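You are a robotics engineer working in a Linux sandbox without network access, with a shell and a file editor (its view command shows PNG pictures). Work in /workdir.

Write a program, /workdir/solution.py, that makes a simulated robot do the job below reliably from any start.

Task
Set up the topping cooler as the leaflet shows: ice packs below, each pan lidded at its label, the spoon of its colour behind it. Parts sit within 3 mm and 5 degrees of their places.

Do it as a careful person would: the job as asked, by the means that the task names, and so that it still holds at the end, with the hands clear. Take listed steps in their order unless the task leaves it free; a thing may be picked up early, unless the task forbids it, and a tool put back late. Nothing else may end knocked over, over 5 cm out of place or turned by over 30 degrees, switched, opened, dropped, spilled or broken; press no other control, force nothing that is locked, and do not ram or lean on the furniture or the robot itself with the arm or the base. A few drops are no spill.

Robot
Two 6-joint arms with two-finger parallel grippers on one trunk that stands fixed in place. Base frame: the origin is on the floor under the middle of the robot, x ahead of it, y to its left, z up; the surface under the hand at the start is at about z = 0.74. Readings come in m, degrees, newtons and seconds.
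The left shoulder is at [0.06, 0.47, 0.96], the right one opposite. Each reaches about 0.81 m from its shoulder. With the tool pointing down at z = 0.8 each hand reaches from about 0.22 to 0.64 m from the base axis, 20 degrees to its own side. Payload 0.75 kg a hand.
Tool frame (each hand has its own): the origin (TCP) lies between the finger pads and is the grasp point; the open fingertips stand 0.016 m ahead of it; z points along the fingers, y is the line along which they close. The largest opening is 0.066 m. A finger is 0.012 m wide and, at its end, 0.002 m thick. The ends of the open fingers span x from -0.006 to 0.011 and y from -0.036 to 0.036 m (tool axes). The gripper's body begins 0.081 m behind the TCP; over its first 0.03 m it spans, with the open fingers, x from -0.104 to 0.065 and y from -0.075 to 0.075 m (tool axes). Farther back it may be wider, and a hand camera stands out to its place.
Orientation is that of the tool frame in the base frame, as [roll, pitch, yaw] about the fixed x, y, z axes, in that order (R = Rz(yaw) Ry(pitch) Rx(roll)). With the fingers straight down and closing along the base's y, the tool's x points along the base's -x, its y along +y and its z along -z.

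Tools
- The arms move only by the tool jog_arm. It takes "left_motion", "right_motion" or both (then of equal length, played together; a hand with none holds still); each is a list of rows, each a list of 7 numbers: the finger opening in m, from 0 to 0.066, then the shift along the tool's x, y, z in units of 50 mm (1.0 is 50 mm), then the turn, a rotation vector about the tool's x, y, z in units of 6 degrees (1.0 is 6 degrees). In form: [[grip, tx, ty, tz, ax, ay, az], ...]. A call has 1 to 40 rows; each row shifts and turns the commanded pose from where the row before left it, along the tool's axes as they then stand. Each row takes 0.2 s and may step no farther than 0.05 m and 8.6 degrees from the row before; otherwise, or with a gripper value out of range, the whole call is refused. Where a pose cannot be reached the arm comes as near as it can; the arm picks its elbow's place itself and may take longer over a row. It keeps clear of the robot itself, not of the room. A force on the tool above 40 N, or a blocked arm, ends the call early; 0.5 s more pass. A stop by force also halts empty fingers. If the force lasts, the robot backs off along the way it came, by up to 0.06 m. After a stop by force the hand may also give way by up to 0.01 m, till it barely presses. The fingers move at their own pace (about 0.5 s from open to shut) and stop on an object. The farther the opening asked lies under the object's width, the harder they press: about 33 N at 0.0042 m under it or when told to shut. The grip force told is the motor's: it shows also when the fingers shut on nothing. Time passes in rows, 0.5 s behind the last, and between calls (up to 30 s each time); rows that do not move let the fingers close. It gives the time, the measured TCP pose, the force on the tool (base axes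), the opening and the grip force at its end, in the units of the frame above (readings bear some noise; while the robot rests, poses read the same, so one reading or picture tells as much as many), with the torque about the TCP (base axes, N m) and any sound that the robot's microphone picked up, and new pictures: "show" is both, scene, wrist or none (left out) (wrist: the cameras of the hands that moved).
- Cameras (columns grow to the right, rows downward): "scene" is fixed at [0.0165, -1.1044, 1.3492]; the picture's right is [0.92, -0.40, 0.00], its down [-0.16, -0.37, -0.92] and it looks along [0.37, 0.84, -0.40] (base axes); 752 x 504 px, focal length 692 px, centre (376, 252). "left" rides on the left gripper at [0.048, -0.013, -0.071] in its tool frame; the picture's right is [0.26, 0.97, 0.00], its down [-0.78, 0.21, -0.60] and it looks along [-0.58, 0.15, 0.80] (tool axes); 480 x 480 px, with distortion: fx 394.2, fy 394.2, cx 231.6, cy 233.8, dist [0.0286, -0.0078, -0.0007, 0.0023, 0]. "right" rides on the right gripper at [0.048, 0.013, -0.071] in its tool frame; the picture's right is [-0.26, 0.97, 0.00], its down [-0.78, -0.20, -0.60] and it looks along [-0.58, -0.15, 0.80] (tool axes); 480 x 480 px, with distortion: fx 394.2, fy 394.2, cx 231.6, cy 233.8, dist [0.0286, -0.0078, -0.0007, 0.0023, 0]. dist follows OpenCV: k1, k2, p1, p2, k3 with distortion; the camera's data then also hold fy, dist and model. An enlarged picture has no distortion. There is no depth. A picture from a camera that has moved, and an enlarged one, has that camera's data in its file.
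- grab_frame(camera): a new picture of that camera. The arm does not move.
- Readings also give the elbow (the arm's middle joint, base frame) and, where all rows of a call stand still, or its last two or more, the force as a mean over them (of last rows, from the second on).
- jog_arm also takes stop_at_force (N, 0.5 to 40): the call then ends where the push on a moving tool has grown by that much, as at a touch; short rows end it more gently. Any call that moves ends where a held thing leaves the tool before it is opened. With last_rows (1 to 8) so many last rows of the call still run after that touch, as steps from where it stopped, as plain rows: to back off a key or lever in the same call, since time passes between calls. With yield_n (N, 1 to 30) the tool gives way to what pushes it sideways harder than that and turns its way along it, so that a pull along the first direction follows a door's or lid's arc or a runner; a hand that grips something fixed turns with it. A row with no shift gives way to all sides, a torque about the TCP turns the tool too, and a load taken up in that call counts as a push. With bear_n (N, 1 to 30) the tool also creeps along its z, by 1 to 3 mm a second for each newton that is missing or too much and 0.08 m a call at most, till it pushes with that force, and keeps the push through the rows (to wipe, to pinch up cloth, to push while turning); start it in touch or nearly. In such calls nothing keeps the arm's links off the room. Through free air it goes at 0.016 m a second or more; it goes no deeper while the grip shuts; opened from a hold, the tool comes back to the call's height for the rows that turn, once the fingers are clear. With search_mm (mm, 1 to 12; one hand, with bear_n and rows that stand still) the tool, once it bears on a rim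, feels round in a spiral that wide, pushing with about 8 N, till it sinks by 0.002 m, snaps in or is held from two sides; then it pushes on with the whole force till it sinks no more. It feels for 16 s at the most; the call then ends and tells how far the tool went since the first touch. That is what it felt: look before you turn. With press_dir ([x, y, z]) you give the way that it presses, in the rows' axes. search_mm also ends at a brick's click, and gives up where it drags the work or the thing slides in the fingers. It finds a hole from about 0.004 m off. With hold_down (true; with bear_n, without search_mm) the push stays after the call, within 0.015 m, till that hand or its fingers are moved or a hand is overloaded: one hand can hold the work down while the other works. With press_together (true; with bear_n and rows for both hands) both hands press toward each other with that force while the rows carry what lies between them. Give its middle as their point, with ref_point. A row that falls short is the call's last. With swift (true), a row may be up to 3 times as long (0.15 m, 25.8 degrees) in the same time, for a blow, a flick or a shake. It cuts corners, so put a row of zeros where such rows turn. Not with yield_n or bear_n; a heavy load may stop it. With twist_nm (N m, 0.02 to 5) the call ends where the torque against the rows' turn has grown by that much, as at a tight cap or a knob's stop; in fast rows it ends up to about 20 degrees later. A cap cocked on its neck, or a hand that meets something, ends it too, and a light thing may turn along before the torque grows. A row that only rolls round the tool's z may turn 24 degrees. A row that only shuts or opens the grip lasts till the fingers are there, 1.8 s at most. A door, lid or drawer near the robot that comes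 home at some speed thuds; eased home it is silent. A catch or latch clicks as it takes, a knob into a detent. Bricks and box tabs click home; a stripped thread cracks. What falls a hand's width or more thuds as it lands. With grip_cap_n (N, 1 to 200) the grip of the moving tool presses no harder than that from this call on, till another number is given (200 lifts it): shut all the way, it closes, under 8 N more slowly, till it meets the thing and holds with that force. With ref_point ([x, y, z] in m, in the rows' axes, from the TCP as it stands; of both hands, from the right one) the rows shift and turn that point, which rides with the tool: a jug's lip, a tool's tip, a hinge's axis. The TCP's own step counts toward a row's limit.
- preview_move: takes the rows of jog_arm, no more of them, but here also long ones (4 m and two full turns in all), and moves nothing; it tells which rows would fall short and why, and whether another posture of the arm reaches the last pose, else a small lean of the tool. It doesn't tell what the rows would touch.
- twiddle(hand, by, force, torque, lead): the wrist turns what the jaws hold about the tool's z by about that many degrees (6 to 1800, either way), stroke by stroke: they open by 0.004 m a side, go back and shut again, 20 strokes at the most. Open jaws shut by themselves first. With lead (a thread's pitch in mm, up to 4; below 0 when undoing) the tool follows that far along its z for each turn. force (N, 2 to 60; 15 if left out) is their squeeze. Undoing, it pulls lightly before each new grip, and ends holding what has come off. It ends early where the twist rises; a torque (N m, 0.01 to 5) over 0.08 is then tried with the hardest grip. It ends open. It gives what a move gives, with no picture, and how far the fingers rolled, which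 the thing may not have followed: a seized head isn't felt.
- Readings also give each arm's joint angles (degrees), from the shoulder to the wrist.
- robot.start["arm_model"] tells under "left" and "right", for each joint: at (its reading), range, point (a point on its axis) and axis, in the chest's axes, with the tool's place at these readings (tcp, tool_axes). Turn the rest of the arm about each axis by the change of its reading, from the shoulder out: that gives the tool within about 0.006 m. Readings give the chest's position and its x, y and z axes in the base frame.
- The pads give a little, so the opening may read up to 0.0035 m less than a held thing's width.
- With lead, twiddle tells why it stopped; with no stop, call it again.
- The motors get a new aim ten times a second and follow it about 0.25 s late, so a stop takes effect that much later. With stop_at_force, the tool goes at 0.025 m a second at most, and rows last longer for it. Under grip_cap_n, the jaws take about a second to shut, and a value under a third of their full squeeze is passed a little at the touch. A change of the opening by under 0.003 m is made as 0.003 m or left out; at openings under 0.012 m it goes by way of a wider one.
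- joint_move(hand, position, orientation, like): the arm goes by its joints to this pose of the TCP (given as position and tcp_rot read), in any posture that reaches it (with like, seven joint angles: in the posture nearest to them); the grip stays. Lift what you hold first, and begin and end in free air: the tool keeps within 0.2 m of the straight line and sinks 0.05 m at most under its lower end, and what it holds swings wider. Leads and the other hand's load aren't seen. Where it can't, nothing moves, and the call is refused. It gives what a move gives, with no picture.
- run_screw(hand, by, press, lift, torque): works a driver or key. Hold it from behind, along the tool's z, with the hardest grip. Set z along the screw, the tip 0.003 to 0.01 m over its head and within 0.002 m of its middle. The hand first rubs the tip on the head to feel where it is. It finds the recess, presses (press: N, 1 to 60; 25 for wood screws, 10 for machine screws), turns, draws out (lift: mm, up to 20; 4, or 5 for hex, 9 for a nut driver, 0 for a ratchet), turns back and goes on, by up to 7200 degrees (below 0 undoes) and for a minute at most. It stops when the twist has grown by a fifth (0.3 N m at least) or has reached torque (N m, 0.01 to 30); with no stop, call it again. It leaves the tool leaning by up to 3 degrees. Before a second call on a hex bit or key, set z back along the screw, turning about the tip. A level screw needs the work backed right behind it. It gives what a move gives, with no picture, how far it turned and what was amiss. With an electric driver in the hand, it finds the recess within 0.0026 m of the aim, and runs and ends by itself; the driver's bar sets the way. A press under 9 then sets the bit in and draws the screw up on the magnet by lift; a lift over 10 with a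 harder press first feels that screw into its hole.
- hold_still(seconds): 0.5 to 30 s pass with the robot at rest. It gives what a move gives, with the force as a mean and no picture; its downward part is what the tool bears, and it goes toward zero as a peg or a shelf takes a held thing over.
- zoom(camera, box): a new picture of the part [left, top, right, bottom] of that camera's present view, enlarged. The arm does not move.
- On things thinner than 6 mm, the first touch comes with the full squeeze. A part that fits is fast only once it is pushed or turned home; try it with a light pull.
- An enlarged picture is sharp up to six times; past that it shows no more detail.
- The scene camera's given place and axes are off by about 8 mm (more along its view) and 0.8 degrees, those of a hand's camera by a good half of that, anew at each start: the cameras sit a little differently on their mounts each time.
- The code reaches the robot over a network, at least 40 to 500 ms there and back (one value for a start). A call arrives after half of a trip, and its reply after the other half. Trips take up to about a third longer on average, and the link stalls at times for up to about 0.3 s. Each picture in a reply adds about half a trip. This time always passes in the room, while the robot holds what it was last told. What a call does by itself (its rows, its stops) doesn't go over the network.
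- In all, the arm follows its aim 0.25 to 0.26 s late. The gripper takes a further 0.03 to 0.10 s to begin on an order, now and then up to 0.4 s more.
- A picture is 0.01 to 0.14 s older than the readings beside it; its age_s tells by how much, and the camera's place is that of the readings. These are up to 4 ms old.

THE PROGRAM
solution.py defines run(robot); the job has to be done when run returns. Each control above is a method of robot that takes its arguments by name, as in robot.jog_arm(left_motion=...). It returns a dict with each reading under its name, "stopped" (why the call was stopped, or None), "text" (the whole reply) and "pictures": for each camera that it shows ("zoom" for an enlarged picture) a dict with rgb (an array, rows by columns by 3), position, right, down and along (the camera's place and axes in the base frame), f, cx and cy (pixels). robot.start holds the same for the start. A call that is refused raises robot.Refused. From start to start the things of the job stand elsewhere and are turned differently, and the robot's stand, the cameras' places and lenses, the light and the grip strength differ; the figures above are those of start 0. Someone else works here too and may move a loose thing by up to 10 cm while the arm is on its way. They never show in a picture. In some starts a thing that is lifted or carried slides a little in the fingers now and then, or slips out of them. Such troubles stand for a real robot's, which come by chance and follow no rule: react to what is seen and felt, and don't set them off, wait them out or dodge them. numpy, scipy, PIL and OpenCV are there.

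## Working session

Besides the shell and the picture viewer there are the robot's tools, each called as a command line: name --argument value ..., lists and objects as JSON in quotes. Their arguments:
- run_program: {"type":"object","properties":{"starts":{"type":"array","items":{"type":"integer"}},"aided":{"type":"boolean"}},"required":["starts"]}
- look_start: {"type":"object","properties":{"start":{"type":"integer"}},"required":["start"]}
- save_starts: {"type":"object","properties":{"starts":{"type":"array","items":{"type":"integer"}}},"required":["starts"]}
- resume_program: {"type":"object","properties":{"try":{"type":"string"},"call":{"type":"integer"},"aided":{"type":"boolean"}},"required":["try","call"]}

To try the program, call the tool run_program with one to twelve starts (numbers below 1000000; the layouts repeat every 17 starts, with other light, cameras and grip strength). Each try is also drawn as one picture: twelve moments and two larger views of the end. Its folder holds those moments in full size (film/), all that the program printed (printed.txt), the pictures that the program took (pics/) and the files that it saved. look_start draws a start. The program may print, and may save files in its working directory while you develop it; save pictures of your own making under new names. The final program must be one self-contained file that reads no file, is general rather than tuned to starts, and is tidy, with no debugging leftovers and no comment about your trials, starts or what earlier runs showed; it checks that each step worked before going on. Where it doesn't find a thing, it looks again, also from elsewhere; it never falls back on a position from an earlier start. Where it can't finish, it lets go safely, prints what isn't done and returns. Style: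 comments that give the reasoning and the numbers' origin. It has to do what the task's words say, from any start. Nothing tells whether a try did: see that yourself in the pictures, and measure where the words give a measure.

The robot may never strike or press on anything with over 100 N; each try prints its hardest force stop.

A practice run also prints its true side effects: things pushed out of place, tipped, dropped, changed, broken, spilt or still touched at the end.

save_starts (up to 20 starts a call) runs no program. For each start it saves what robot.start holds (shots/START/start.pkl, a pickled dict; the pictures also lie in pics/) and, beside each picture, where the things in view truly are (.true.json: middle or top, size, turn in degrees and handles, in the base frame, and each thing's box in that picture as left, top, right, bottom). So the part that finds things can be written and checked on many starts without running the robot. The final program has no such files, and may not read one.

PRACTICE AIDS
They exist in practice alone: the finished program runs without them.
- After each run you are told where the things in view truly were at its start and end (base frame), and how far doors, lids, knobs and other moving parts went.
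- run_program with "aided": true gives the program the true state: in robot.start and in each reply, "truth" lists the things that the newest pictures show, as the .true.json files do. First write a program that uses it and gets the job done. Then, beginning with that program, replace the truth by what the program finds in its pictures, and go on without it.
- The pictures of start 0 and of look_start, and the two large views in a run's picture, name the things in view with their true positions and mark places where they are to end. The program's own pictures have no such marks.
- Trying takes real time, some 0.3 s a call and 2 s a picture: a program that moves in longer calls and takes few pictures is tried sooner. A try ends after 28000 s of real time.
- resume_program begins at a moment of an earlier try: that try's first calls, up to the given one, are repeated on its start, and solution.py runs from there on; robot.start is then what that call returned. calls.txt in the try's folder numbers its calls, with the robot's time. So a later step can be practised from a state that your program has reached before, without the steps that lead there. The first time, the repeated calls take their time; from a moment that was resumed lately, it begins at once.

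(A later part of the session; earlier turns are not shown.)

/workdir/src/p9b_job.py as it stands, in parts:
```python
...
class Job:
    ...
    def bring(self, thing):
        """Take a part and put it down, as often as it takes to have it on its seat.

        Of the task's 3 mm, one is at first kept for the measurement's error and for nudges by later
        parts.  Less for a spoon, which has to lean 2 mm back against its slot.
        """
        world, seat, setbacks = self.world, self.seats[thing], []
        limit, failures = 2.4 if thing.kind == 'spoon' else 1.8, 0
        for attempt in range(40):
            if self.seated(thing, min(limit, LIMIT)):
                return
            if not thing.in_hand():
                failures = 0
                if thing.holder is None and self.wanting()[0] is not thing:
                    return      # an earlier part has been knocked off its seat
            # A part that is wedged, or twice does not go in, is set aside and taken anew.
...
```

```bash
cd /workdir && cat dev/hooks.py dev/e8.py dev/e12.py dev/bad.sh dev/sum.sh
```

```text
# ======== development hooks (not part of the final program)
cv2.setNumThreads(1)
import pickle, time, sys, os, types, traceback
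np.set_printoptions(precision=3, suppress=True, linewidth=170)
LOG = open('log.txt', 'w')
def say(*a):
    print(*a, file=LOG, flush=True)
log = say
_m = types.ModuleType('soln'); sys.modules['soln'] = _m
for _c in (Job, World, Arm, Thing, Belief, Unknown, Shape, View, Reading, Grip, Stance, Leg):
    _c.__module__ = 'soln'; setattr(_m, _c.__name__, _c)
class Loader(pickle.Unpickler):
    def find_class(s, module, name):
        return globals()[name] if name in ('Job','World','Arm','Thing','Belief','Unknown','Shape','View','Reading','Grip','Stance','Leg') else super().find_class(module, name)
    def persistent_load(s, key): return s.robot if key == 'robot' else SHAPES[key[6:]] if key.startswith('shape:') else [] if key == 'views' else (Trouble,) if key == 'faults' else {}
class Saver(pickle.Pickler):
    def persistent_id(s, o):
        if isinstance(o, Recorder): return 'robot'
        if isinstance(o, Shape): return 'shape:' + [k for k, v in SHAPES.items() if v is o][0]
        if o is s.job.views: return 'views'
        if o is s.job.faults: return 'faults'
        if any(o is a.skins for a in s.job.world.arms.values()): return 'skins'
def save_state(job, name):
    os.makedirs('state', exist_ok=True)
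    p = Saver(open(f'state/{name}.pkl', 'wb')); p.job = job; p.dump(job)
def _d(s):
    T = s.arm.fk(s.joints); return f"c={s.cost:.1f} tilt={np.arccos(-T[2,2])/DEG:.0f}{'F' if T[2,0]>0 else ''} q={(s.joints/DEG).round().astype(int)}"
_plan = Planner.plan
def plan(self, targets, patience):
    R = self.world.robot; t0 = time.time(); save_state(R.job, f'leg{R.n:04d}')
    leg = _plan(self, targets, patience)
    if leg is None: say('LEG none', R.n, self.thing.name); return None
    a, b = leg.take, leg.give
    say(f"{'leg' if self.thing.in_hand() else 'LEG'} call {R.n} t={R.last['time_s']:.0f} {self.thing.name} {a.arm.name} g={a.grip.cost:.1f} at {a.thing[:3,3]} {_d(a)} -> {'seat' if leg.final else 'spot'} {b.thing[:3,3]} {_d(b)} ({time.time()-t0:.0f}s)")
    return leg
Planner.plan = plan
_fits = []
_fit = World.fit
def fit(self, view, thing, learn=False):
    f = _fit(self, view, thing, learn); _fits.append(f"{view.camera[0]}{f.count}:{f.support:.2f}" if f else view.camera[0] + '-'); return f
World.fit = fit
_measure = measure
def measure(world, views, thing, *doubts, **k):
    old = thing.estimate.value; _fits.clear(); r = _measure(world, views, thing, *doubts, **k)
    if r is not None: say('    see', thing.name, r, *_fits, (between(old, thing.estimate.value) / sigmas(1, 1)).round(1))
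    return r
_locate = locate
def locate(world, views, thing, guesses):
    _fits.clear(); r = _locate(world, views, thing, guesses)
    say('  LOCATE', thing.name, r, thing.pose()[:3, 3], [T[:2, 3].round(2).tolist() for T, _ in guesses], *[f for f in _fits if f[1] != '-'][:24]); return r
_settle, _follow, _trace = World.settle, World.follow, []
def follow(self, arm, path):
    _follow(self, arm, path)
    if _trace: _trace.append(np.linalg.norm(arm.miss(_trace[0], arm.true_joints()), axis=1).max() / MM)
    elif len(path) > 6: say('      move', self.robot.n, arm.name, len(path), (path[-1] / DEG).round(), ((path[-1] - arm.true_joints()) / DEG).round(1))
def settle(self, arm, T, tolerance, tries=8):
    _trace[:] = [T, np.linalg.norm(arm.miss(T, arm.true_joints()), axis=1).max() / MM]
    try: return _settle(self, arm, T, tolerance, tries)
    finally: say('      settle', self.robot.n, np.array(_trace[1:]).round(1), (arm.bias / DEG).round(1)); _trace.clear()
World.settle, World.follow = settle, follow
_inspect = inspect
def inspect(world, arm, cooler, latest=None):
    _inspect(world, arm, cooler, latest); job = world.robot.job
    for t in job.seats:
        if t.holder is cooler:
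            d, a = job.offset(t)
            say('  OFF' if t is latest or latest is None else '  off', arm.name, t.name, (d / MM).round(1), round(a / DEG, 1), 'TRUE', true_error(job, t, job.seats[t]))
_find_again = Job.find_again
def find_again(self, thing):
    R = self.world.robot; say('FIND', R.n, thing.name, thing.pose()[:3, 3]); save_state(self, f'leg{R.n:04d}'); t0 = time.time()
    _find_again(self, thing)
    say('FOUND', R.n, thing.name, apply(thing.pose(), thing.shape.middle), round(yaw_of(thing.pose()) / DEG), thing.pose()[2, :3], thing.holder and thing.holder.name, R.seen.get(NAMES.get(thing.name, 'topping cooler')), f'{time.time() - t0:.0f}s')
Job.find_again = find_again
def draw(world, view):
    im = np.clip(view.image, 0, 255).astype(np.uint8)
    for t in world.things:
        if t.kind == 'leaflet': continue
        M = inv(world.camera(view.camera, view.readings)) @ t.pose(view.readings)
        for u in edge_samples(t.shape, view, M, world.visibility(view, t), 5).pixel:
            cv2.circle(im, tuple(u.round().astype(int)), 0, (255, 0, 255) if t.in_hand() else (0, 255, 0), -1)
    return im
class Recorder:
    def __init__(s, robot):
        s.seen = {}; s.r = robot; s.start = robot.start; s.Refused = robot.Refused; s.n = 0; s.file = open('calls.pkl', 'wb'); pickle.dump(robot.start, s.file); s.truth = robot.start.get('truth'); s.last = robot.start; s.job = None; s.view = None
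    def watch(s, truth):
        for name in {t['name'] for t in truth}:
            s.seen[name] = [(t['centre'], t['yaw'], t['tilt']) for t in truth if t['name'] == name]
    def flush(s):
        if s.view is not None and s.job.seats:
            os.makedirs('ov', exist_ok=True)
            cv2.imwrite(f'ov/{s.n:04d}.jpg', draw(s.job.world, s.view)[..., ::-1], [1, 95, cv2.IMWRITE_JPEG_SAMPLING_FACTOR, cv2.IMWRITE_JPEG_SAMPLING_FACTOR_444])
        s.view = None
    def __getattr__(s, name):
        f = getattr(s.r, name)
        def call(**kw):
            s.flush(); s.n += 1
            try: reply = f(**kw)
            except s.Refused as e:
                say('REFUSED', s.n, name, e); pickle.dump((name, kw, None), s.file); raise
            keep = {k: v for k, v in reply.items() if k != 'text' or reply.get('stopped')}
            keep['pictures'] = {c: {**p, 'rgb': cv2.imencode('.png', p['rgb'])[1]} for c, p in (reply.get('pictures') or {}).items()}
            pickle.dump((name, kw, keep), s.file); s.file.flush()
            if reply.get('truth'): s.watch(reply['truth']); s.truth = reply['truth']
            if 'left_position' in reply: s.last = reply
            if reply.get('stopped'): say('STOPPED', s.n, reply['text'][:300])
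            for line in reply['text'].split('\n'):
                if 'sound' in line.lower() or 'heard' in line.lower(): say('SOUND', s.n, line)
            return reply
        return call
    def save(s): s.flush(); s.file.close()
_picture = World.picture
def picture(self, *a, **k):
    view = _picture(self, *a, **k); R = self.robot
    if isinstance(R, Recorder) and R.job:
        R.view = view
        if R.job.seats: save_state(R.job, f'pic{R.n:04d}'); say('   picture', R.n, view.camera)
    return view
World.picture = picture
_print = print
def print(*a, **k):
    if 'file' not in k: say('PRINT', *a)
    _print(*a, **k)
_job_init = Job.__init__
def job_init(self, robot):
    _job_init(self, robot); robot.job = self
Job.__init__ = job_init
plain_run = run
def run(robot):
    R = Recorder(robot); t0 = time.time()
    try: plain_run(R)
    except Exception: print(traceback.format_exc())
    finally: R.save(); say('END', R.n, R.last['time_s'], time.time() - t0)
def resumed(robot, folder, name, body):
    R = Recorder(robot); R.start = pickle.load(open(f'/workdir/runs/{folder}/calls.pkl', 'rb')); R.n = int(name[3:]); R.last = {'time_s': 0}
    L = Loader(open(f'/workdir/runs/{folder}/state/{name}.pkl', 'rb')); L.robot = R; R.job = L.load(); t0 = time.time()
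    try: body(R, R.job, R.job.world)
    except Exception: print(traceback.format_exc())
    finally: R.save(); say('END', R.n, R.last['time_s'], time.time() - t0)
def truth_of(R, word):
    return [(t['centre'], t['yaw'], t['tilt']) for t in R.truth or [] if word in t['name']]
NAMES = {'ice pack': 'ice pack', 'frame': 'pan frame', 'red pan': 'strawberry pan', 'blue pan': 'blueberry pan', 'brown pan': 'chocolate chip pan', 'lid': 'topping lid', 'red spoon': 'red topping spoon', 'blue spoon': 'blue topping spoon', 'brown spoon': 'brown topping spoon'}
_note_truth = Recorder.flush
def flush(s):
    for t in s.truth or []:
        if t['name'] == 'topping cooler': s.__dict__['cooler_truth'] = t
    _note_truth(s)
Recorder.flush = flush
def true_error(job, thing, seat):
    R = job.world.robot; c = R.__dict__.get('cooler_truth')
    if not c: return None
    C = on_table(*c['centre'][:2], (c['yaw'] + 90) * DEG); want = apply(C @ seat, thing.shape.middle)
    ts = [t for t in R.truth or [] if t['name'] == NAMES[thing.name]]
    if not ts: return None
    t = min(ts, key=lambda t: np.linalg.norm(t['centre'] - want))
    return (C[:3, :3].T @ (t['centre'] - want) / MM).round(1), round((t['yaw'] - c['yaw'] + 45) % 90 - 45, 1), t['tilt']
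_drag = drag
def drag(world, thing, stance, place):
    R = world.robot; say('LEG drag', R.n, thing.name, thing.pose()[:3, 3], place[:3, 3], round(yaw_of(place) / DEG), stance.arm.name, _d(stance), R.__dict__.get('cooler_truth')); save_state(R.job, f'leg{R.n:04d}')
    r = _drag(world, thing, stance, place); say('LEG dragged', r, R.n, thing.pose()[:3, 3], yaw_of(thing.pose()) / DEG, truth_of(R, NAMES.get(thing.name, 'cooler'))); return r
# injected drops at random rows of a carry
_rng = None; _armed = {}
DROP = {'ice pack': 0.25, 'frame': 0.25, 'pan': 0.25, 'lid': 0.25, 'spoon': 0.25}
_take = take
def take(world, thing, stance):
    global _rng
    if _rng is None: _rng = np.random.default_rng(int(abs(world.robot.start['left_position'][2] * 1e4 + world.robot.start['pictures']['scene']['rgb'].sum())) + 1)
    _take(world, thing, stance)
    _armed['on'] = thing.in_hand() and not _armed.get(id(thing)) and _rng.random() < DROP[thing.kind]
_jog = World.jog
def jog(self, arm, rows):
    if arm.load and _armed.get('on') and len(rows) > 9:
        _armed['on'] = False; _armed[id(arm.load)] = True
        k = int(_rng.integers(4, min(len(rows), 34) + 1)); wide = min(arm.opening + 0.012, OPEN)
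        rows = [list(r) for r in rows[:k]] + [[wide, 0, 0, 0, 0, 0, 0]] * 2 + [[0, 0, 0, 0, 0, 0, 0]] * 4
        rows[k - 1][0] = wide
        say('MOVED inject', arm.load.name, k); arm.synced = False
        try: return _jog(self, arm, rows)
        finally: arm.command = arm.fk(arm.joints)
    return _jog(self, arm, rows)
World.jog = jog
#!/bin/bash
for d in /workdir/runs/$1_start${2:-*}; do echo "=== $d $(grep -c '^LEG' $d/log.txt) legs"; grep -E "FIND|FOUND|PRINT|STOPPED|SOUND|REFUSED|MOVED|END|Error" $d/log.txt | sed -E 's/array//; s/  +/ /g' | uniq -c | cut -c5-${3:-170} | head -${4:-14}; done
#!/bin/bash
for d in /workdir/runs/$1_start${2:-*}; do echo "=== $d"; grep -E "^LEG|OFF|FIND|FOUND|PRINT|STOPPED|SOUND|REFUSED|MOVED|END|Error" $d/log.txt | sed -E 's/ g=[0-9.]+//; s/ q=\[[^]]*\]//g; s/array//; s/  +/ /g; s/ call//; s/tilt=//g; s/ 0\.7[0-9]* *\]/]/g' | cut -c1-${3:-150}; done
```

```bash
cd /workdir && for s in 15 12 5 14 16 4; do echo == $s; grep -iE "off" runs/026_start$s/log.txt | grep spoon | sed -E 's/array//; s/  +/ /g' | tail -6 | cut -c1-120; done; echo; grep -iE " off|^LEG" runs/026_start15/log.txt | grep spoon | sed -E 's/array//; s/  +/ /g' | cut -c1-110 | head -20
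```

```text
== 15
 OFF right brown spoon [ 2.1 1.4 -0.2] 2.5 TRUE (([2.1, 2. , 0. ]), 0.0, 2)
 OFF right blue spoon [ 2.1 0.6 -0.2] 2.3 TRUE (([2.1, 0. , 0. ]), 1.0, 2)
 OFF right red spoon [ 2.3 0.9 -0.2] 2.6 TRUE (([2.1, 0. , 0. ]), 0.0, 3)
 OFF left brown spoon [ 2.2 1.5 -0.3] 2.6 TRUE (([2.1, 2. , 0. ]), 0.0, 2)
 OFF left blue spoon [ 2.1 0.5 -0.2] 2.3 TRUE (([2.1, 0. , 0. ]), 1.0, 2)
 OFF left red spoon [ 2.2 0.7 -0.3] 2.5 TRUE (([2.1, 0. , 0. ]), 0.0, 3)
== 12
 OFF right brown spoon [ 2. -1. -0.] 2.1 TRUE (([ 2.1, -1. , 0. ]), 0.0, 2)
 OFF right blue spoon [ 2.1 1.1 -0.2] 2.2 TRUE (([2.1, 1. , 0. ]), 0.0, 2)
 OFF right red spoon [ 2.1 -0.1 0.1] 1.9 TRUE (([2.1, 0. , 0. ]), 0.0, 2)
 OFF left brown spoon [ 1.9 -1.1 0. ] 2.1 TRUE (([ 2.1, -1. , 0. ]), 0.0, 2)
 OFF left blue spoon [ 2. 0.9 -0.2] 2.1 TRUE (([2.1, 1. , 0. ]), 0.0, 2)
 OFF left red spoon [ 2. -0.3 -0.2] 1.9 TRUE (([2.1, 0. , 0. ]), 0.0, 2)
== 5
 OFF right brown spoon [2.1 0.5 0.1] 2.5 TRUE (([2.2, 1.3, 0. ]), 0.0, 3)
 OFF right blue spoon [ 2.2 0.5 -0.2] 2.9 TRUE (([1.9, 1.2, 0. ]), 0.0, 3)
 OFF right red spoon [2.1 0.1 0.3] 2.8 TRUE (([1.5, 1.1, 0. ]), 0.0, 3)
 OFF left brown spoon [2.1 0.4 0. ] 2.5 TRUE (([2.2, 1.3, 0. ]), 0.0, 3)
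 OFF left blue spoon [ 2.2 0.4 -0.1] 2.9 TRUE (([1.9, 1.2, 0. ]), 0.0, 3)
 OFF left red spoon [ 2. 0.1 -0. ] 2.8 TRUE (([1.5, 1.1, 0. ]), 0.0, 3)
== 14
 OFF right brown spoon [ 2. 0.3 -0.3] 2.6 TRUE (([2.1, 0. , 0. ]), 0.0, 2)
 OFF right blue spoon [ 1.9 0.9 -0.2] 2.5 TRUE (([2.1, 0. , 0. ]), 0.0, 2)
 OFF right red spoon [ 2.5 0.5 -0.4] 2.8 TRUE (([ 2.1, -1. , 0. ]), 0.0, 3)
 OFF left brown spoon [ 1.9 0.3 -0.3] 2.5 TRUE (([2.1, 0. , 0. ]), 0.0, 2)
 OFF left blue spoon [ 1.9 1. -0.2] 2.4 TRUE (([2.1, 0. , 0. ]), 0.0, 2)
 OFF left red spoon [ 2.3 0.3 -0.6] 2.7 TRUE (([ 2.1, -1. , 0. ]), 0.0, 3)
== 16
 OFF right brown spoon [ 2.2 -0.4 -0.1] 2.5 TRUE (([2.1, 0. , 0. ]), 0.0, 3)
 OFF right blue spoon [ 2. 0.2 -0.2] 2.8 TRUE (([2.1, 0. , 0. ]), 0.0, 3)
 OFF right red spoon [1.9 0.2 0.2] 2.5 TRUE (([2.1, 0. , 0. ]), 0.0, 2)
 OFF left brown spoon [ 2.2 -0.5 -0.2] 2.6 TRUE (([2.1, 0. , 0. ]), 0.0, 3)
 OFF left blue spoon [ 2.1 0.2 -0.2] 2.8 TRUE (([2.1, 0. , 0. ]), 0.0, 3)
 OFF left red spoon [2.1 0.3 0.2] 2.7 TRUE (([2.1, 0. , 0. ]), 0.0, 2)
== 4
 OFF right brown spoon [ 2. -0.4 0.2] 1.7 TRUE (([2.1, 0. , 0. ]), 0.0, 2)
 OFF right blue spoon [ 2.2 -0. -0.3] 2.6 TRUE (([2.1, 0. , 0. ]), 0.0, 3)
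 OFF right red spoon [ 2.1 -0.4 -0.2] 2.3 TRUE (([ 2.1, -1. , 0. ]), 0.0, 2)
 OFF left brown spoon [2.1 0. 0. ] 1.8 TRUE (([2.1, 0. , 0. ]), 0.0, 2)
 OFF left blue spoon [ 2.1 -0.2 -0.2] 2.5 TRUE (([2.1, 0. , 0. ]), 0.0, 3)
 OFF left red spoon [ 2.1 -0.4 -0.2] 2.4 TRUE (([ 2.1, -1. , 0. ]), 0.0, 2)

LEG call 499 t=809 brown spoon left g=0.0 at [0.435 0.472 0.745] c=1.6 tilt=55F q=[-10 5 149 144 32 18] -> sea
leg call 515 t=834 brown spoon left g=0.0 at [0.434 0.474 0.815] c=0.0 tilt=55F q=[ -8 -11 146 111 19 54] -> s
 OFF left brown spoon [ 2.2 1.5 -0.1] 2.2 TRUE (([2.1, 2. , 0. ]), 0.0, 2)
LEG call 573 t=898 blue spoon left g=2.0 at [0.523 0.492 0.743] c=1.1 tilt=35F q=[ 0 14 118 28 16 141] -> seat
leg call 586 t=919 blue spoon left g=0.0 at [0.521 0.488 0.816] c=0.0 tilt=35F q=[ 0 5 114 14 28 158] -> seat 
 off left brown spoon [ 2.1 1.4 -0.1] 2.5 TRUE (([2.1, 2. , 0. ]), 0.0, 2)
 OFF left blue spoon [ 1.9 0.4 -0.1] 2.2 TRUE (([2.1, 0. , 0. ]), 1.0, 2)
LEG call 615 t=955 red spoon left g=0.0 at [0.478 0.481 0.745] c=1.3 tilt=25 q=[ 0 10 120 11 27 -22] -> seat [
leg call 627 t=971 red spoon left g=0.0 at [0.477 0.481 0.816] c=0.0 tilt=25 q=[ 0 1 114 7 41 -16] -> seat [0.
 off left brown spoon [ 2.2 1.4 -0.2] 2.5 TRUE (([2.1, 2. , 0. ]), 0.0, 2)
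 off left blue spoon [ 2. 0.4 -0.1] 2.2 TRUE (([2.1, 0. , 0. ]), 1.0, 2)
 OFF left red spoon [ 2.2 0.7 -0.4] 2.5 TRUE (([2.1, 0. , 0. ]), 0.0, 3)
 OFF right brown spoon [ 2.1 1.4 -0.2] 2.5 TRUE (([2.1, 2. , 0. ]), 0.0, 2)
 OFF right blue spoon [ 2.1 0.6 -0.2] 2.3 TRUE (([2.1, 0. , 0. ]), 1.0, 2)
 OFF right red spoon [ 2.3 0.9 -0.2] 2.6 TRUE (([2.1, 0. , 0. ]), 0.0, 3)
 OFF left brown spoon [ 2.2 1.5 -0.3] 2.6 TRUE (([2.1, 2. , 0. ]), 0.0, 2)
 OFF left blue spoon [ 2.1 0.5 -0.2] 2.3 TRUE (([2.1, 0. , 0. ]), 1.0, 2)
 OFF left red spoon [ 2.2 0.7 -0.3] 2.5 TRUE (([2.1, 0. , 0. ]), 0.0, 3)
```

```bash
cd /workdir && sed -i "s/limit, failures = 2.4 if thing.kind == 'spoon' else 1.8, 0/limit, failures = 2.2 if thing.kind == 'spoon' else 1.8, 0/" src/p9b_job.py && grep -n "limit, failures" src/p9b_job.py && cp -r src src_033 && ./build.sh e8 && python -c "import ast;ast.parse(open('solution.py').read())"
```

```text
301:        limit, failures = 2.2 if thing.kind == 'spoon' else 1.8, 0
```

run_program --starts '[20,24,27,28,34,35]' --aided true

```text
start 20: the program ran to its end; ended at 1366 s after 814 calls; force stops 0; side effects: none; picture: runs/034_start20/film.png
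truly, at the start (base frame, m): ice pack middle [0.485, 0.28, 0.75], turned -107.0 degrees; pan frame middle [0.778, 0.402, 0.746], turned 83.0 degrees; strawberry pan middle [0.487, -0.325, 0.77], turned -109.0 degrees; topping lid middle [0.665, -0.133, 0.753], turned -77.0 degrees; red topping spoon middle [0.509, 0.443, 0.81], turned -124.0 degrees; blueberry pan middle [0.528, -0.13, 0.77], turned -84.0 degrees; topping lid middle [0.69, -0.227, 0.753], turned -90.0 degrees; blue topping spoon middle [0.546, 0.418, 0.81], turned -124.0 degrees; chocolate chip pan middle [0.555, -0.227, 0.77], turned -96.0 degrees; topping lid middle [0.764, -0.345, 0.753], turned -95.0 degrees; brown topping spoon middle [0.472, 0.469, 0.81], turned -124.0 degrees; spoon drying stand middle [0.506, 0.446, 0.765], turned -124.0 degrees; topping cooler middle [0.594, 0.07, 0.776], turned -90.0 degrees
truly, at the end (base frame, m): pan frame middle [0.546, 0.087, 0.804], turned 71.0 degrees; strawberry pan middle [0.572, 0.162, 0.806], turned -109.0 degrees; topping lid middle [0.519, 0.013, 0.843], turned 71.0 degrees; red topping spoon middle [0.658, 0.13, 0.821], turned -109.0 degrees; blueberry pan middle [0.545, 0.087, 0.806], turned 71.0 degrees; topping lid middle [0.545, 0.087, 0.843], turned 71.0 degrees; blue topping spoon middle [0.632, 0.056, 0.821], turned -109.0 degrees; chocolate chip pan middle [0.519, 0.013, 0.806], turned 71.0 degrees; topping lid middle [0.572, 0.162, 0.843], turned 71.0 degrees; brown topping spoon middle [0.606, -0.018, 0.821], turned -110.0 degrees; spoon drying stand middle [0.502, 0.444, 0.765], turned -124.0 degrees
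the blue pan is not where it was; trying again

start 24: the program ran to its end; ended at 1613 s after 839 calls; force stops 0; side effects: none; picture: runs/034_start24/film.png
truly, at the start (base frame, m): ice pack middle [0.52, 0.226, 0.75], turned 73.0 degrees; ice pack middle [0.608, 0.205, 0.75], turned -90.0 degrees; pan frame middle [0.745, 0.352, 0.746], turned -75.0 degrees; strawberry pan middle [0.412, -0.347, 0.77], turned -117.0 degrees; topping lid middle [0.622, -0.215, 0.753], turned -93.0 degrees; red topping spoon middle [0.557, 0.372, 0.81], turned -79.0 degrees; blueberry pan middle [0.478, -0.223, 0.77], turned -80.0 degrees; topping lid middle [0.692, -0.344, 0.753], turned -89.0 degrees; blue topping spoon middle [0.601, 0.38, 0.81], turned -79.0 degrees; chocolate chip pan middle [0.552, -0.368, 0.77], turned -84.0 degrees; topping lid middle [0.577, -0.474, 0.753], turned -73.0 degrees; brown topping spoon middle [0.512, 0.364, 0.81], turned -79.0 degrees; topping cooler middle [0.594, -0.03, 0.776], turned -90.0 degrees
truly, at the end (base frame, m): pan frame middle [0.548, -0.03, 0.804], turned -76.0 degrees; strawberry pan middle [0.529, 0.047, 0.806], turned -76.0 degrees; topping lid middle [0.547, -0.031, 0.843], turned 104.0 degrees; red topping spoon middle [0.616, 0.069, 0.821], turned -76.0 degrees; blueberry pan middle [0.547, -0.031, 0.806], turned -76.0 degrees; topping lid middle [0.528, 0.046, 0.843], turned -76.0 degrees; blue topping spoon middle [0.636, -0.008, 0.821], turned -75.0 degrees; chocolate chip pan middle [0.567, -0.107, 0.806], turned -76.0 degrees; topping lid middle [0.567, -0.107, 0.843], turned -76.0 degrees; brown topping spoon middle [0.655, -0.084, 0.821], turned -76.0 degrees

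start 27: the program ran to its end; ended at 1270 s after 702 calls; force stops 0; side effects: none; picture: runs/034_start27/film.png
truly, at the start (base frame, m): ice pack middle [0.357, 0.192, 0.75], turned -58.0 degrees; ice pack middle [0.557, 0.188, 0.75], turned -82.0 degrees; pan frame middle [0.753, 0.325, 0.746], turned -92.0 degrees; strawberry pan middle [0.492, -0.441, 0.77], turned 62.0 degrees; topping lid middle [0.586, -0.219, 0.753], turned -94.0 degrees; red topping spoon middle [0.491, 0.335, 0.81], turned -98.0 degrees; blueberry pan middle [0.44, -0.244, 0.77], turned -86.0 degrees; topping lid middle [0.625, -0.314, 0.753], turned -89.0 degrees; blue topping spoon middle [0.535, 0.329, 0.81], turned -98.0 degrees; chocolate chip pan middle [0.472, -0.343, 0.77], turned -90.0 degrees; topping lid middle [0.686, -0.417, 0.753], turned -115.0 degrees; brown topping spoon middle [0.446, 0.342, 0.81], turned -98.0 degrees; topping cooler middle [0.544, -0.03, 0.776], turned -90.0 degrees; spoon drying stand middle [0.487, 0.336, 0.765], turned -98.0 degrees
truly, at the end (base frame, m): pan frame middle [0.53, -0.03, 0.804], turned -90.0 degrees; strawberry pan middle [0.53, 0.049, 0.806], turned -90.0 degrees; topping lid middle [0.53, -0.109, 0.843], turned -90.0 degrees; red topping spoon middle [0.622, 0.049, 0.821], turned -90.0 degrees; blueberry pan middle [0.53, -0.03, 0.806], turned 90.0 degrees; topping lid middle [0.531, -0.029, 0.843], turned -90.0 degrees; blue topping spoon middle [0.622, -0.03, 0.821], turned -90.0 degrees; chocolate chip pan middle [0.53, -0.109, 0.806], turned -90.0 degrees; topping lid middle [0.53, 0.048, 0.843], turned -90.0 degrees; brown topping spoon middle [0.622, -0.109, 0.821], turned -90.0 degrees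; spoon drying stand middle [0.485, 0.336, 0.765], turned -99.0 degrees
the lid has slipped out of the fingers; trying again

start 28: the program ran to its end; ended at 1433 s after 874 calls; force stops 0; side effects: none; picture: runs/034_start28/film.png
truly, at the start (base frame, m): ice pack middle [0.439, 0.238, 0.75], turned -60.0 degrees; ice pack middle [0.551, 0.265, 0.75], turned -84.0 degrees; pan frame middle [0.734, 0.376, 0.746], turned -12.0 degrees; strawberry pan middle [0.484, -0.396, 0.77], turned -55.0 degrees; topping lid middle [0.611, -0.191, 0.753], turned -85.0 degrees; red topping spoon middle [0.467, 0.421, 0.81], turned -97.0 degrees; blueberry pan middle [0.468, -0.198, 0.77], turned -86.0 degrees; topping lid middle [0.628, -0.276, 0.753], turned -83.0 degrees; blue topping spoon middle [0.512, 0.416, 0.81], turned -97.0 degrees; chocolate chip pan middle [0.489, -0.281, 0.77], turned -86.0 degrees; topping lid middle [0.638, -0.42, 0.753], turned 112.0 degrees; brown topping spoon middle [0.423, 0.426, 0.81], turned -97.0 degrees; spoon drying stand middle [0.463, 0.421, 0.765], turned -97.0 degrees; black waffle grid middle [0.52, -0.7, 0.749], turned -90.0 degrees
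truly, at the end (base frame, m): pan frame middle [0.516, 0.031, 0.804], turned -90.0 degrees; strawberry pan middle [0.517, 0.11, 0.806], turned -90.0 degrees; topping lid middle [0.518, -0.047, 0.843], turned -90.0 degrees; red topping spoon middle [0.609, 0.11, 0.821], turned -90.0 degrees; blueberry pan middle [0.515, 0.031, 0.806], turned -90.0 degrees; topping lid middle [0.515, 0.032, 0.843], turned 90.0 degrees; blue topping spoon middle [0.609, 0.031, 0.821], turned -90.0 degrees; chocolate chip pan middle [0.517, -0.047, 0.806], turned 90.0 degrees; topping lid middle [0.517, 0.111, 0.843], turned -91.0 degrees; brown topping spoon middle [0.608, -0.048, 0.821], turned -90.0 degrees; spoon drying stand middle [0.462, 0.421, 0.765], turned -96.0 degrees
the brown pan is not where it was; trying again

start 34: the program ran to its end; ended at 1505 s after 754 calls; force stops 0; side effects: none; picture: runs/034_start34/film.png
truly, at the start (base frame, m): ice pack middle [0.413, 0.289, 0.75], turned -115.0 degrees; ice pack middle [0.524, 0.303, 0.75], turned -101.0 degrees; pan frame middle [0.727, 0.374, 0.746], turned -99.0 degrees; strawberry pan middle [0.412, -0.36, 0.77], turned -116.0 degrees; topping lid middle [0.616, -0.142, 0.753], turned -77.0 degrees; red topping spoon middle [0.543, 0.416, 0.81], turned -86.0 degrees; blueberry pan middle [0.478, -0.114, 0.77], turned -81.0 degrees; topping lid middle [0.631, -0.239, 0.753], turned -89.0 degrees; blue topping spoon middle [0.588, 0.419, 0.81], turned -86.0 degrees; chocolate chip pan middle [0.408, -0.22, 0.77], turned -97.0 degrees; topping lid middle [0.576, -0.335, 0.753], turned -87.0 degrees; brown topping spoon middle [0.498, 0.413, 0.81], turned -86.0 degrees; topping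 cooler middle [0.544, 0.07, 0.776], turned -90.0 degrees
truly, at the end (base frame, m): pan frame middle [0.515, 0.09, 0.804], turned -111.0 degrees; strawberry pan middle [0.542, 0.164, 0.806], turned -111.0 degrees; topping lid middle [0.515, 0.091, 0.843], turned -111.0 degrees; red topping spoon middle [0.629, 0.132, 0.821], turned -111.0 degrees; blueberry pan middle [0.515, 0.09, 0.806], turned -111.0 degrees; topping lid middle [0.542, 0.165, 0.843], turned 69.0 degrees; blue topping spoon middle [0.601, 0.058, 0.821], turned -111.0 degrees; chocolate chip pan middle [0.488, 0.015, 0.806], turned 69.0 degrees; topping lid middle [0.487, 0.016, 0.843], turned -111.0 degrees; brown topping spoon middle [0.573, -0.016, 0.821], turned -110.0 degrees; spoon drying stand middle [0.536, 0.415, 0.765], turned -86.0 degrees

start 35: the program ran to its end; ended at 1392 s after 872 calls; force stops 0; side effects: none; picture: runs/034_start35/film.png
truly, at the start (base frame, m): ice pack middle [0.362, 0.096, 0.75], turned 37.0 degrees; ice pack middle [0.483, 0.197, 0.75], turned -103.0 degrees; pan frame middle [0.763, 0.309, 0.746], turned 44.0 degrees; strawberry pan middle [0.473, -0.423, 0.77], turned -73.0 degrees; topping lid middle [0.633, -0.228, 0.753], turned -88.0 degrees; red topping spoon middle [0.458, 0.324, 0.81], turned -104.0 degrees; blueberry pan middle [0.5, -0.212, 0.77], turned -92.0 degrees; topping lid middle [0.641, -0.336, 0.753], turned -92.0 degrees; blue topping spoon middle [0.501, 0.313, 0.81], turned -104.0 degrees; chocolate chip pan middle [0.477, -0.319, 0.77], turned -89.0 degrees; topping lid middle [0.751, -0.422, 0.753], turned -89.0 degrees; brown topping spoon middle [0.414, 0.335, 0.81], turned -104.0 degrees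; spoon drying stand middle [0.453, 0.325, 0.765], turned -104.0 degrees
truly, at the end (base frame, m): pan frame middle [0.529, -0.031, 0.804], turned -90.0 degrees; strawberry pan middle [0.53, 0.048, 0.806], turned 90.0 degrees; topping lid middle [0.529, -0.11, 0.843], turned -90.0 degrees; red topping spoon middle [0.622, 0.049, 0.821], turned -91.0 degrees; blueberry pan middle [0.529, -0.032, 0.806], turned -90.0 degrees; topping lid middle [0.53, -0.031, 0.843], turned -90.0 degrees; blue topping spoon middle [0.622, -0.031, 0.821], turned -88.0 degrees; chocolate chip pan middle [0.529, -0.11, 0.806], turned -90.0 degrees; topping lid middle [0.531, 0.048, 0.843], turned -90.0 degrees; brown topping spoon middle [0.622, -0.11, 0.821], turned -90.0 degrees; spoon drying stand middle [0.451, 0.326, 0.765], turned -104.0 degrees
```

```bash
cd /workdir && dev/bad.sh 034 && for s in 20 24 27 28 34 35; do echo == $s; grep -E "OFF" runs/034_start$s/log.txt | sed -E 's/array//; s/  +/ /g' | tail -12 | grep -E "spoon|lid" | cut -c1-100; done; grep -E "LEG drag" runs/034_start*/log.txt | sed -E 's/ q=\[[^]]*\]//g; s/\{.*//' | cut -c1-190
```

```text
=== /workdir/runs/034_start20 24 legs
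  1 PRINT the blue pan is not where it was; trying again
  1 FIND 338 blue pan [ 0.529 -0.134 0.741]
  1 FOUND 362 blue pan [ 0.451 -0.113 0.77 ] 5 [ 0.001 -0. 1. ] None [([0.449, -0.108, 0.77], -84.0, 0)] 62s
  1 END 814 1366.2 1810.2300646305084
=== /workdir/runs/034_start24 20 legs
  1 END 839 1613.3 2097.7485337257385
=== /workdir/runs/034_start27 17 legs
  1 STOPPED 354 time_s: 638.3
  1 PRINT the lid has slipped out of the fingers; trying again
  1 FIND 357 lid [ 0.575 -0.223 0.769]
  1 FOUND 382 lid [ 0.574 -0.223 0.753] -3 [-0.002 0. 1. ] None [([0.584, -0.22, 0.753], -93.0, 0), ([0.625, -0.314, 0.753], -89.0, 0), ([0.686, -0.417, 0.753], -115.
  1 END 702 1270.1 1633.533695936203
=== /workdir/runs/034_start28 23 legs
  1 PRINT the brown pan is not where it was; trying again
  1 FIND 220 brown pan [ 0.495 -0.283 0.741]
  1 FOUND 244 brown pan [ 0.424 -0.319 0.771] 4 [ 0.002 -0.002 1. ] None [([0.418, -0.317, 0.77], -86.0, 0)] 56s
  1 END 874 1433.1 1892.874141216278
=== /workdir/runs/034_start34 22 legs
  1 END 754 1504.8 1933.0057303905487
=== /workdir/runs/034_start35 22 legs
  1 END 872 1392.1 1922.1821682453156
== 20
 OFF left lid [-0.5 1.5 -0.3] 1.0 TRUE (([-1.4, 0.7, 0. ]), 0.0, 0)
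 OFF left lid [-0.3 0.5 -0.3] 1.0 TRUE (([-0.9, 0.2, 0. ]), 0.0, 0)
 OFF left lid [-0.4 0.9 -0.3] 0.6 TRUE (([0.2, 0.9, 0. ]), 0.0, 0)
 OFF left brown spoon [ 1.9 0.3 -0.1] 2.7 TRUE (([ 1.1, -0.3, 0. ]), -1.0, 3)
 OFF left blue spoon [ 1.9 -0.3 0. ] 2.6 TRUE (([ 1.6, -0.8, 0. ]), 0.0, 3)
 OFF left red spoon [ 1.9 -0.5 -1.6] 2.2 TRUE (([ 2.1, -1.4, 0. ]), 0.0, 3)
== 24
 OFF left lid [ 0.4 -0.4 -0.7] 0.2 TRUE (([ 1.4, -0.3, 0. ]), 0.0, 0)
 OFF left lid [-0.1 -0.7 -0.6] 0.2 TRUE (([ 0.4, -0.7, 0. ]), 0.0, 0)
 OFF left lid [ 1. -0.5 -0.7] 0.2 TRUE (([ 0.6, -0.4, 0. ]), 0.0, 0)
 OFF left brown spoon [ 2.1 -0.4 -0.3] 3.0 TRUE (([2.5, 0.7, 0. ]), 0.0, 3)
 OFF left blue spoon [ 2. -0.6 -0.3] 3.0 TRUE (([2.4, 0. , 0. ]), 1.0, 3)
 OFF left red spoon [ 1.9 -0.3 0.4] 2.2 TRUE (([1.7, 0.6, 0. ]), 0.0, 2)
== 27
 OFF left lid [ 0.7 0.4 -0.7] 0.3 TRUE (([0., 0., 0.]), 0.0, 0)
 OFF left lid [ 0.5 0.5 -0.6] 0.4 TRUE (([1., 1., 0.]), 0.0, 0)
 OFF left lid [ 0.3 -0.7 -0.5] 0.5 TRUE (([ 0., -1., 0.]), 0.0, 0)
 OFF left brown spoon [ 2.5 0.3 -0.3] 2.9 TRUE (([2.1, 0. , 0. ]), 0.0, 3)
 OFF left blue spoon [ 2.1 0. -0.1] 2.2 TRUE (([2.1, 0. , 0. ]), 0.0, 2)
 OFF left red spoon [ 2.3 -0.1 -0.4] 3.2 TRUE (([2.1, 0. , 0. ]), 0.0, 3)
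== 28
 OFF left lid [ 1.4 0.1 -0.6] 0.7 TRUE (([1., 0., 0.]), 0.0, 0)
 OFF left lid [-1.4 -0.2 -0.4] 0.4 TRUE (([-2., 0., 0.]), 0.0, 0)
 OFF left lid [-0.4 0.1 -0.4] 0.4 TRUE (([0., 0., 0.]), -1.0, 0)
 OFF left brown spoon [ 2.2 -0.4 -0.2] 2.5 TRUE (([ 1.1, -1. , 0. ]), 0.0, 3)
 OFF left blue spoon [ 2.2 0.5 -0.2] 2.7 TRUE (([ 2.1, -1. , 0. ]), 0.0, 3)
 OFF left red spoon [2.3 0.7 0.1] 2.7 TRUE (([ 2.1, -1. , 0. ]), 0.0, 3)
== 34
 OFF left lid [ 0.4 -1.5 -2. ] 0.4 TRUE (([ 0.5, -0.1, 0. ]), 0.0, 0)
 OFF left lid [-0. -0.5 -1. ] 0.1 TRUE (([-0.3, 0.9, 0. ]), 0.0, 0)
 OFF left lid [-1.1 -0.2 -0.4] 0.4 TRUE (([-1.6, 0.7, 0. ]), 0.0, 0)
 OFF left brown spoon [ 1.8 -0.1 -1.9] 2.5 TRUE (([2.3, 0.8, 0. ]), 1.0, 2)
 OFF left blue spoon [ 2. -0.3 -1.1] 2.4 TRUE (([1.9, 1. , 0. ]), 0.0, 2)
 OFF left red spoon [ 2.5 0.2 -0.4] 1.9 TRUE (([1.5, 1.1, 0. ]), 0.0, 3)
== 35
 OFF left lid [-1. -0.5 -0.5] 0.8 TRUE (([-1., -1., 0.]), 0.0, 0)
 OFF left lid [-0.2 -1.2 -0.8] 0.2 TRUE (([ 0., -1., 0.]), 0.0, 0)
 OFF left lid [ 1. -1.1 -0.6] 0.7 TRUE (([ 1., -1., 0.]), 0.0, 0)
 OFF left brown spoon [ 2.1 -0.8 -0.3] 3.0 TRUE (([ 2.1, -1. , 0. ]), 0.0, 3)
 OFF left blue spoon [ 1.7 -0.9 -0.3] 3.4 TRUE (([ 2.1, -1. , 0. ]), 2.0, 3)
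 OFF left red spoon [ 2. 0.5 -0.1] 2.6 TRUE (([2.1, 0. , 0. ]), -1.0, 3)
runs/034_start20/log.txt:LEG drag 50 cooler [0.598 0.064 0.742] [0.605 0.083 0.741] -4 left c=0.3 tilt=20F 
runs/034_start20/log.txt:LEG dragged True 73 [0.604 0.084 0.74 ] -3.6965521601055005 [([0.598, 0.091, 0.776], -94.0, 0), ([0.869, -0.008, 0.873], -87.0, 0)]
runs/034_start20/log.txt:LEG drag 78 cooler [0.602 0.084 0.741] [0.559 0.082 0.741] -19 right c=0.7 tilt=40F 
runs/034_start20/log.txt:LEG dragged True 106 [0.562 0.076 0.74 ] -20.139801246723604 [([0.559, 0.082, 0.776], -109.0, 0), ([0.869, -0.008, 0.873], -87.0, 0)]
runs/034_start24/log.txt:LEG drag 50 cooler [ 0.595 -0.022  0.741] [ 0.557 -0.023  0.741] 14 left c=0.3 tilt=20F 
runs/034_start24/log.txt:LEG dragged True 74 [ 0.561 -0.019  0.74 ] 14.71255581684257 [([0.56, -0.027, 0.776], -76.0, 0), ([0.87, -0.085, 0.873], -88.0, 0)]
runs/034_start28/log.txt:LEG drag 50 cooler [0.551 0.017 0.742] [0.538 0.032 0.742] -1 left c=0.3 tilt=10F 
runs/034_start28/log.txt:LEG dragged True 69 [0.54  0.028 0.74 ] -0.4957021016965278 [([0.531, 0.031, 0.776], -90.0, 0), ([0.815, -0.067, 0.873], -92.0, 0)]
runs/034_start34/log.txt:LEG drag 50 cooler [0.547 0.078 0.742] [0.517 0.1   0.742] -12 right c=0.3 tilt=20F 
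runs/034_start34/log.txt:LEG dragged True 76 [0.519 0.097 0.74 ] -13.548225308667456 [([0.518, 0.086, 0.776], -105.0, 0), ([0.821, -0.028, 0.873], -89.0, 0)]
runs/034_start34/log.txt:LEG drag 81 cooler [0.52  0.093 0.742] [0.534 0.093 0.742] -20 left c=0.3 tilt=10F 
runs/034_start34/log.txt:LEG dragged True 101 [0.529 0.093 0.74 ] -19.94674359705635 [([0.527, 0.086, 0.776], -111.0, 0), ([0.821, -0.028, 0.873], -89.0, 0)]
```

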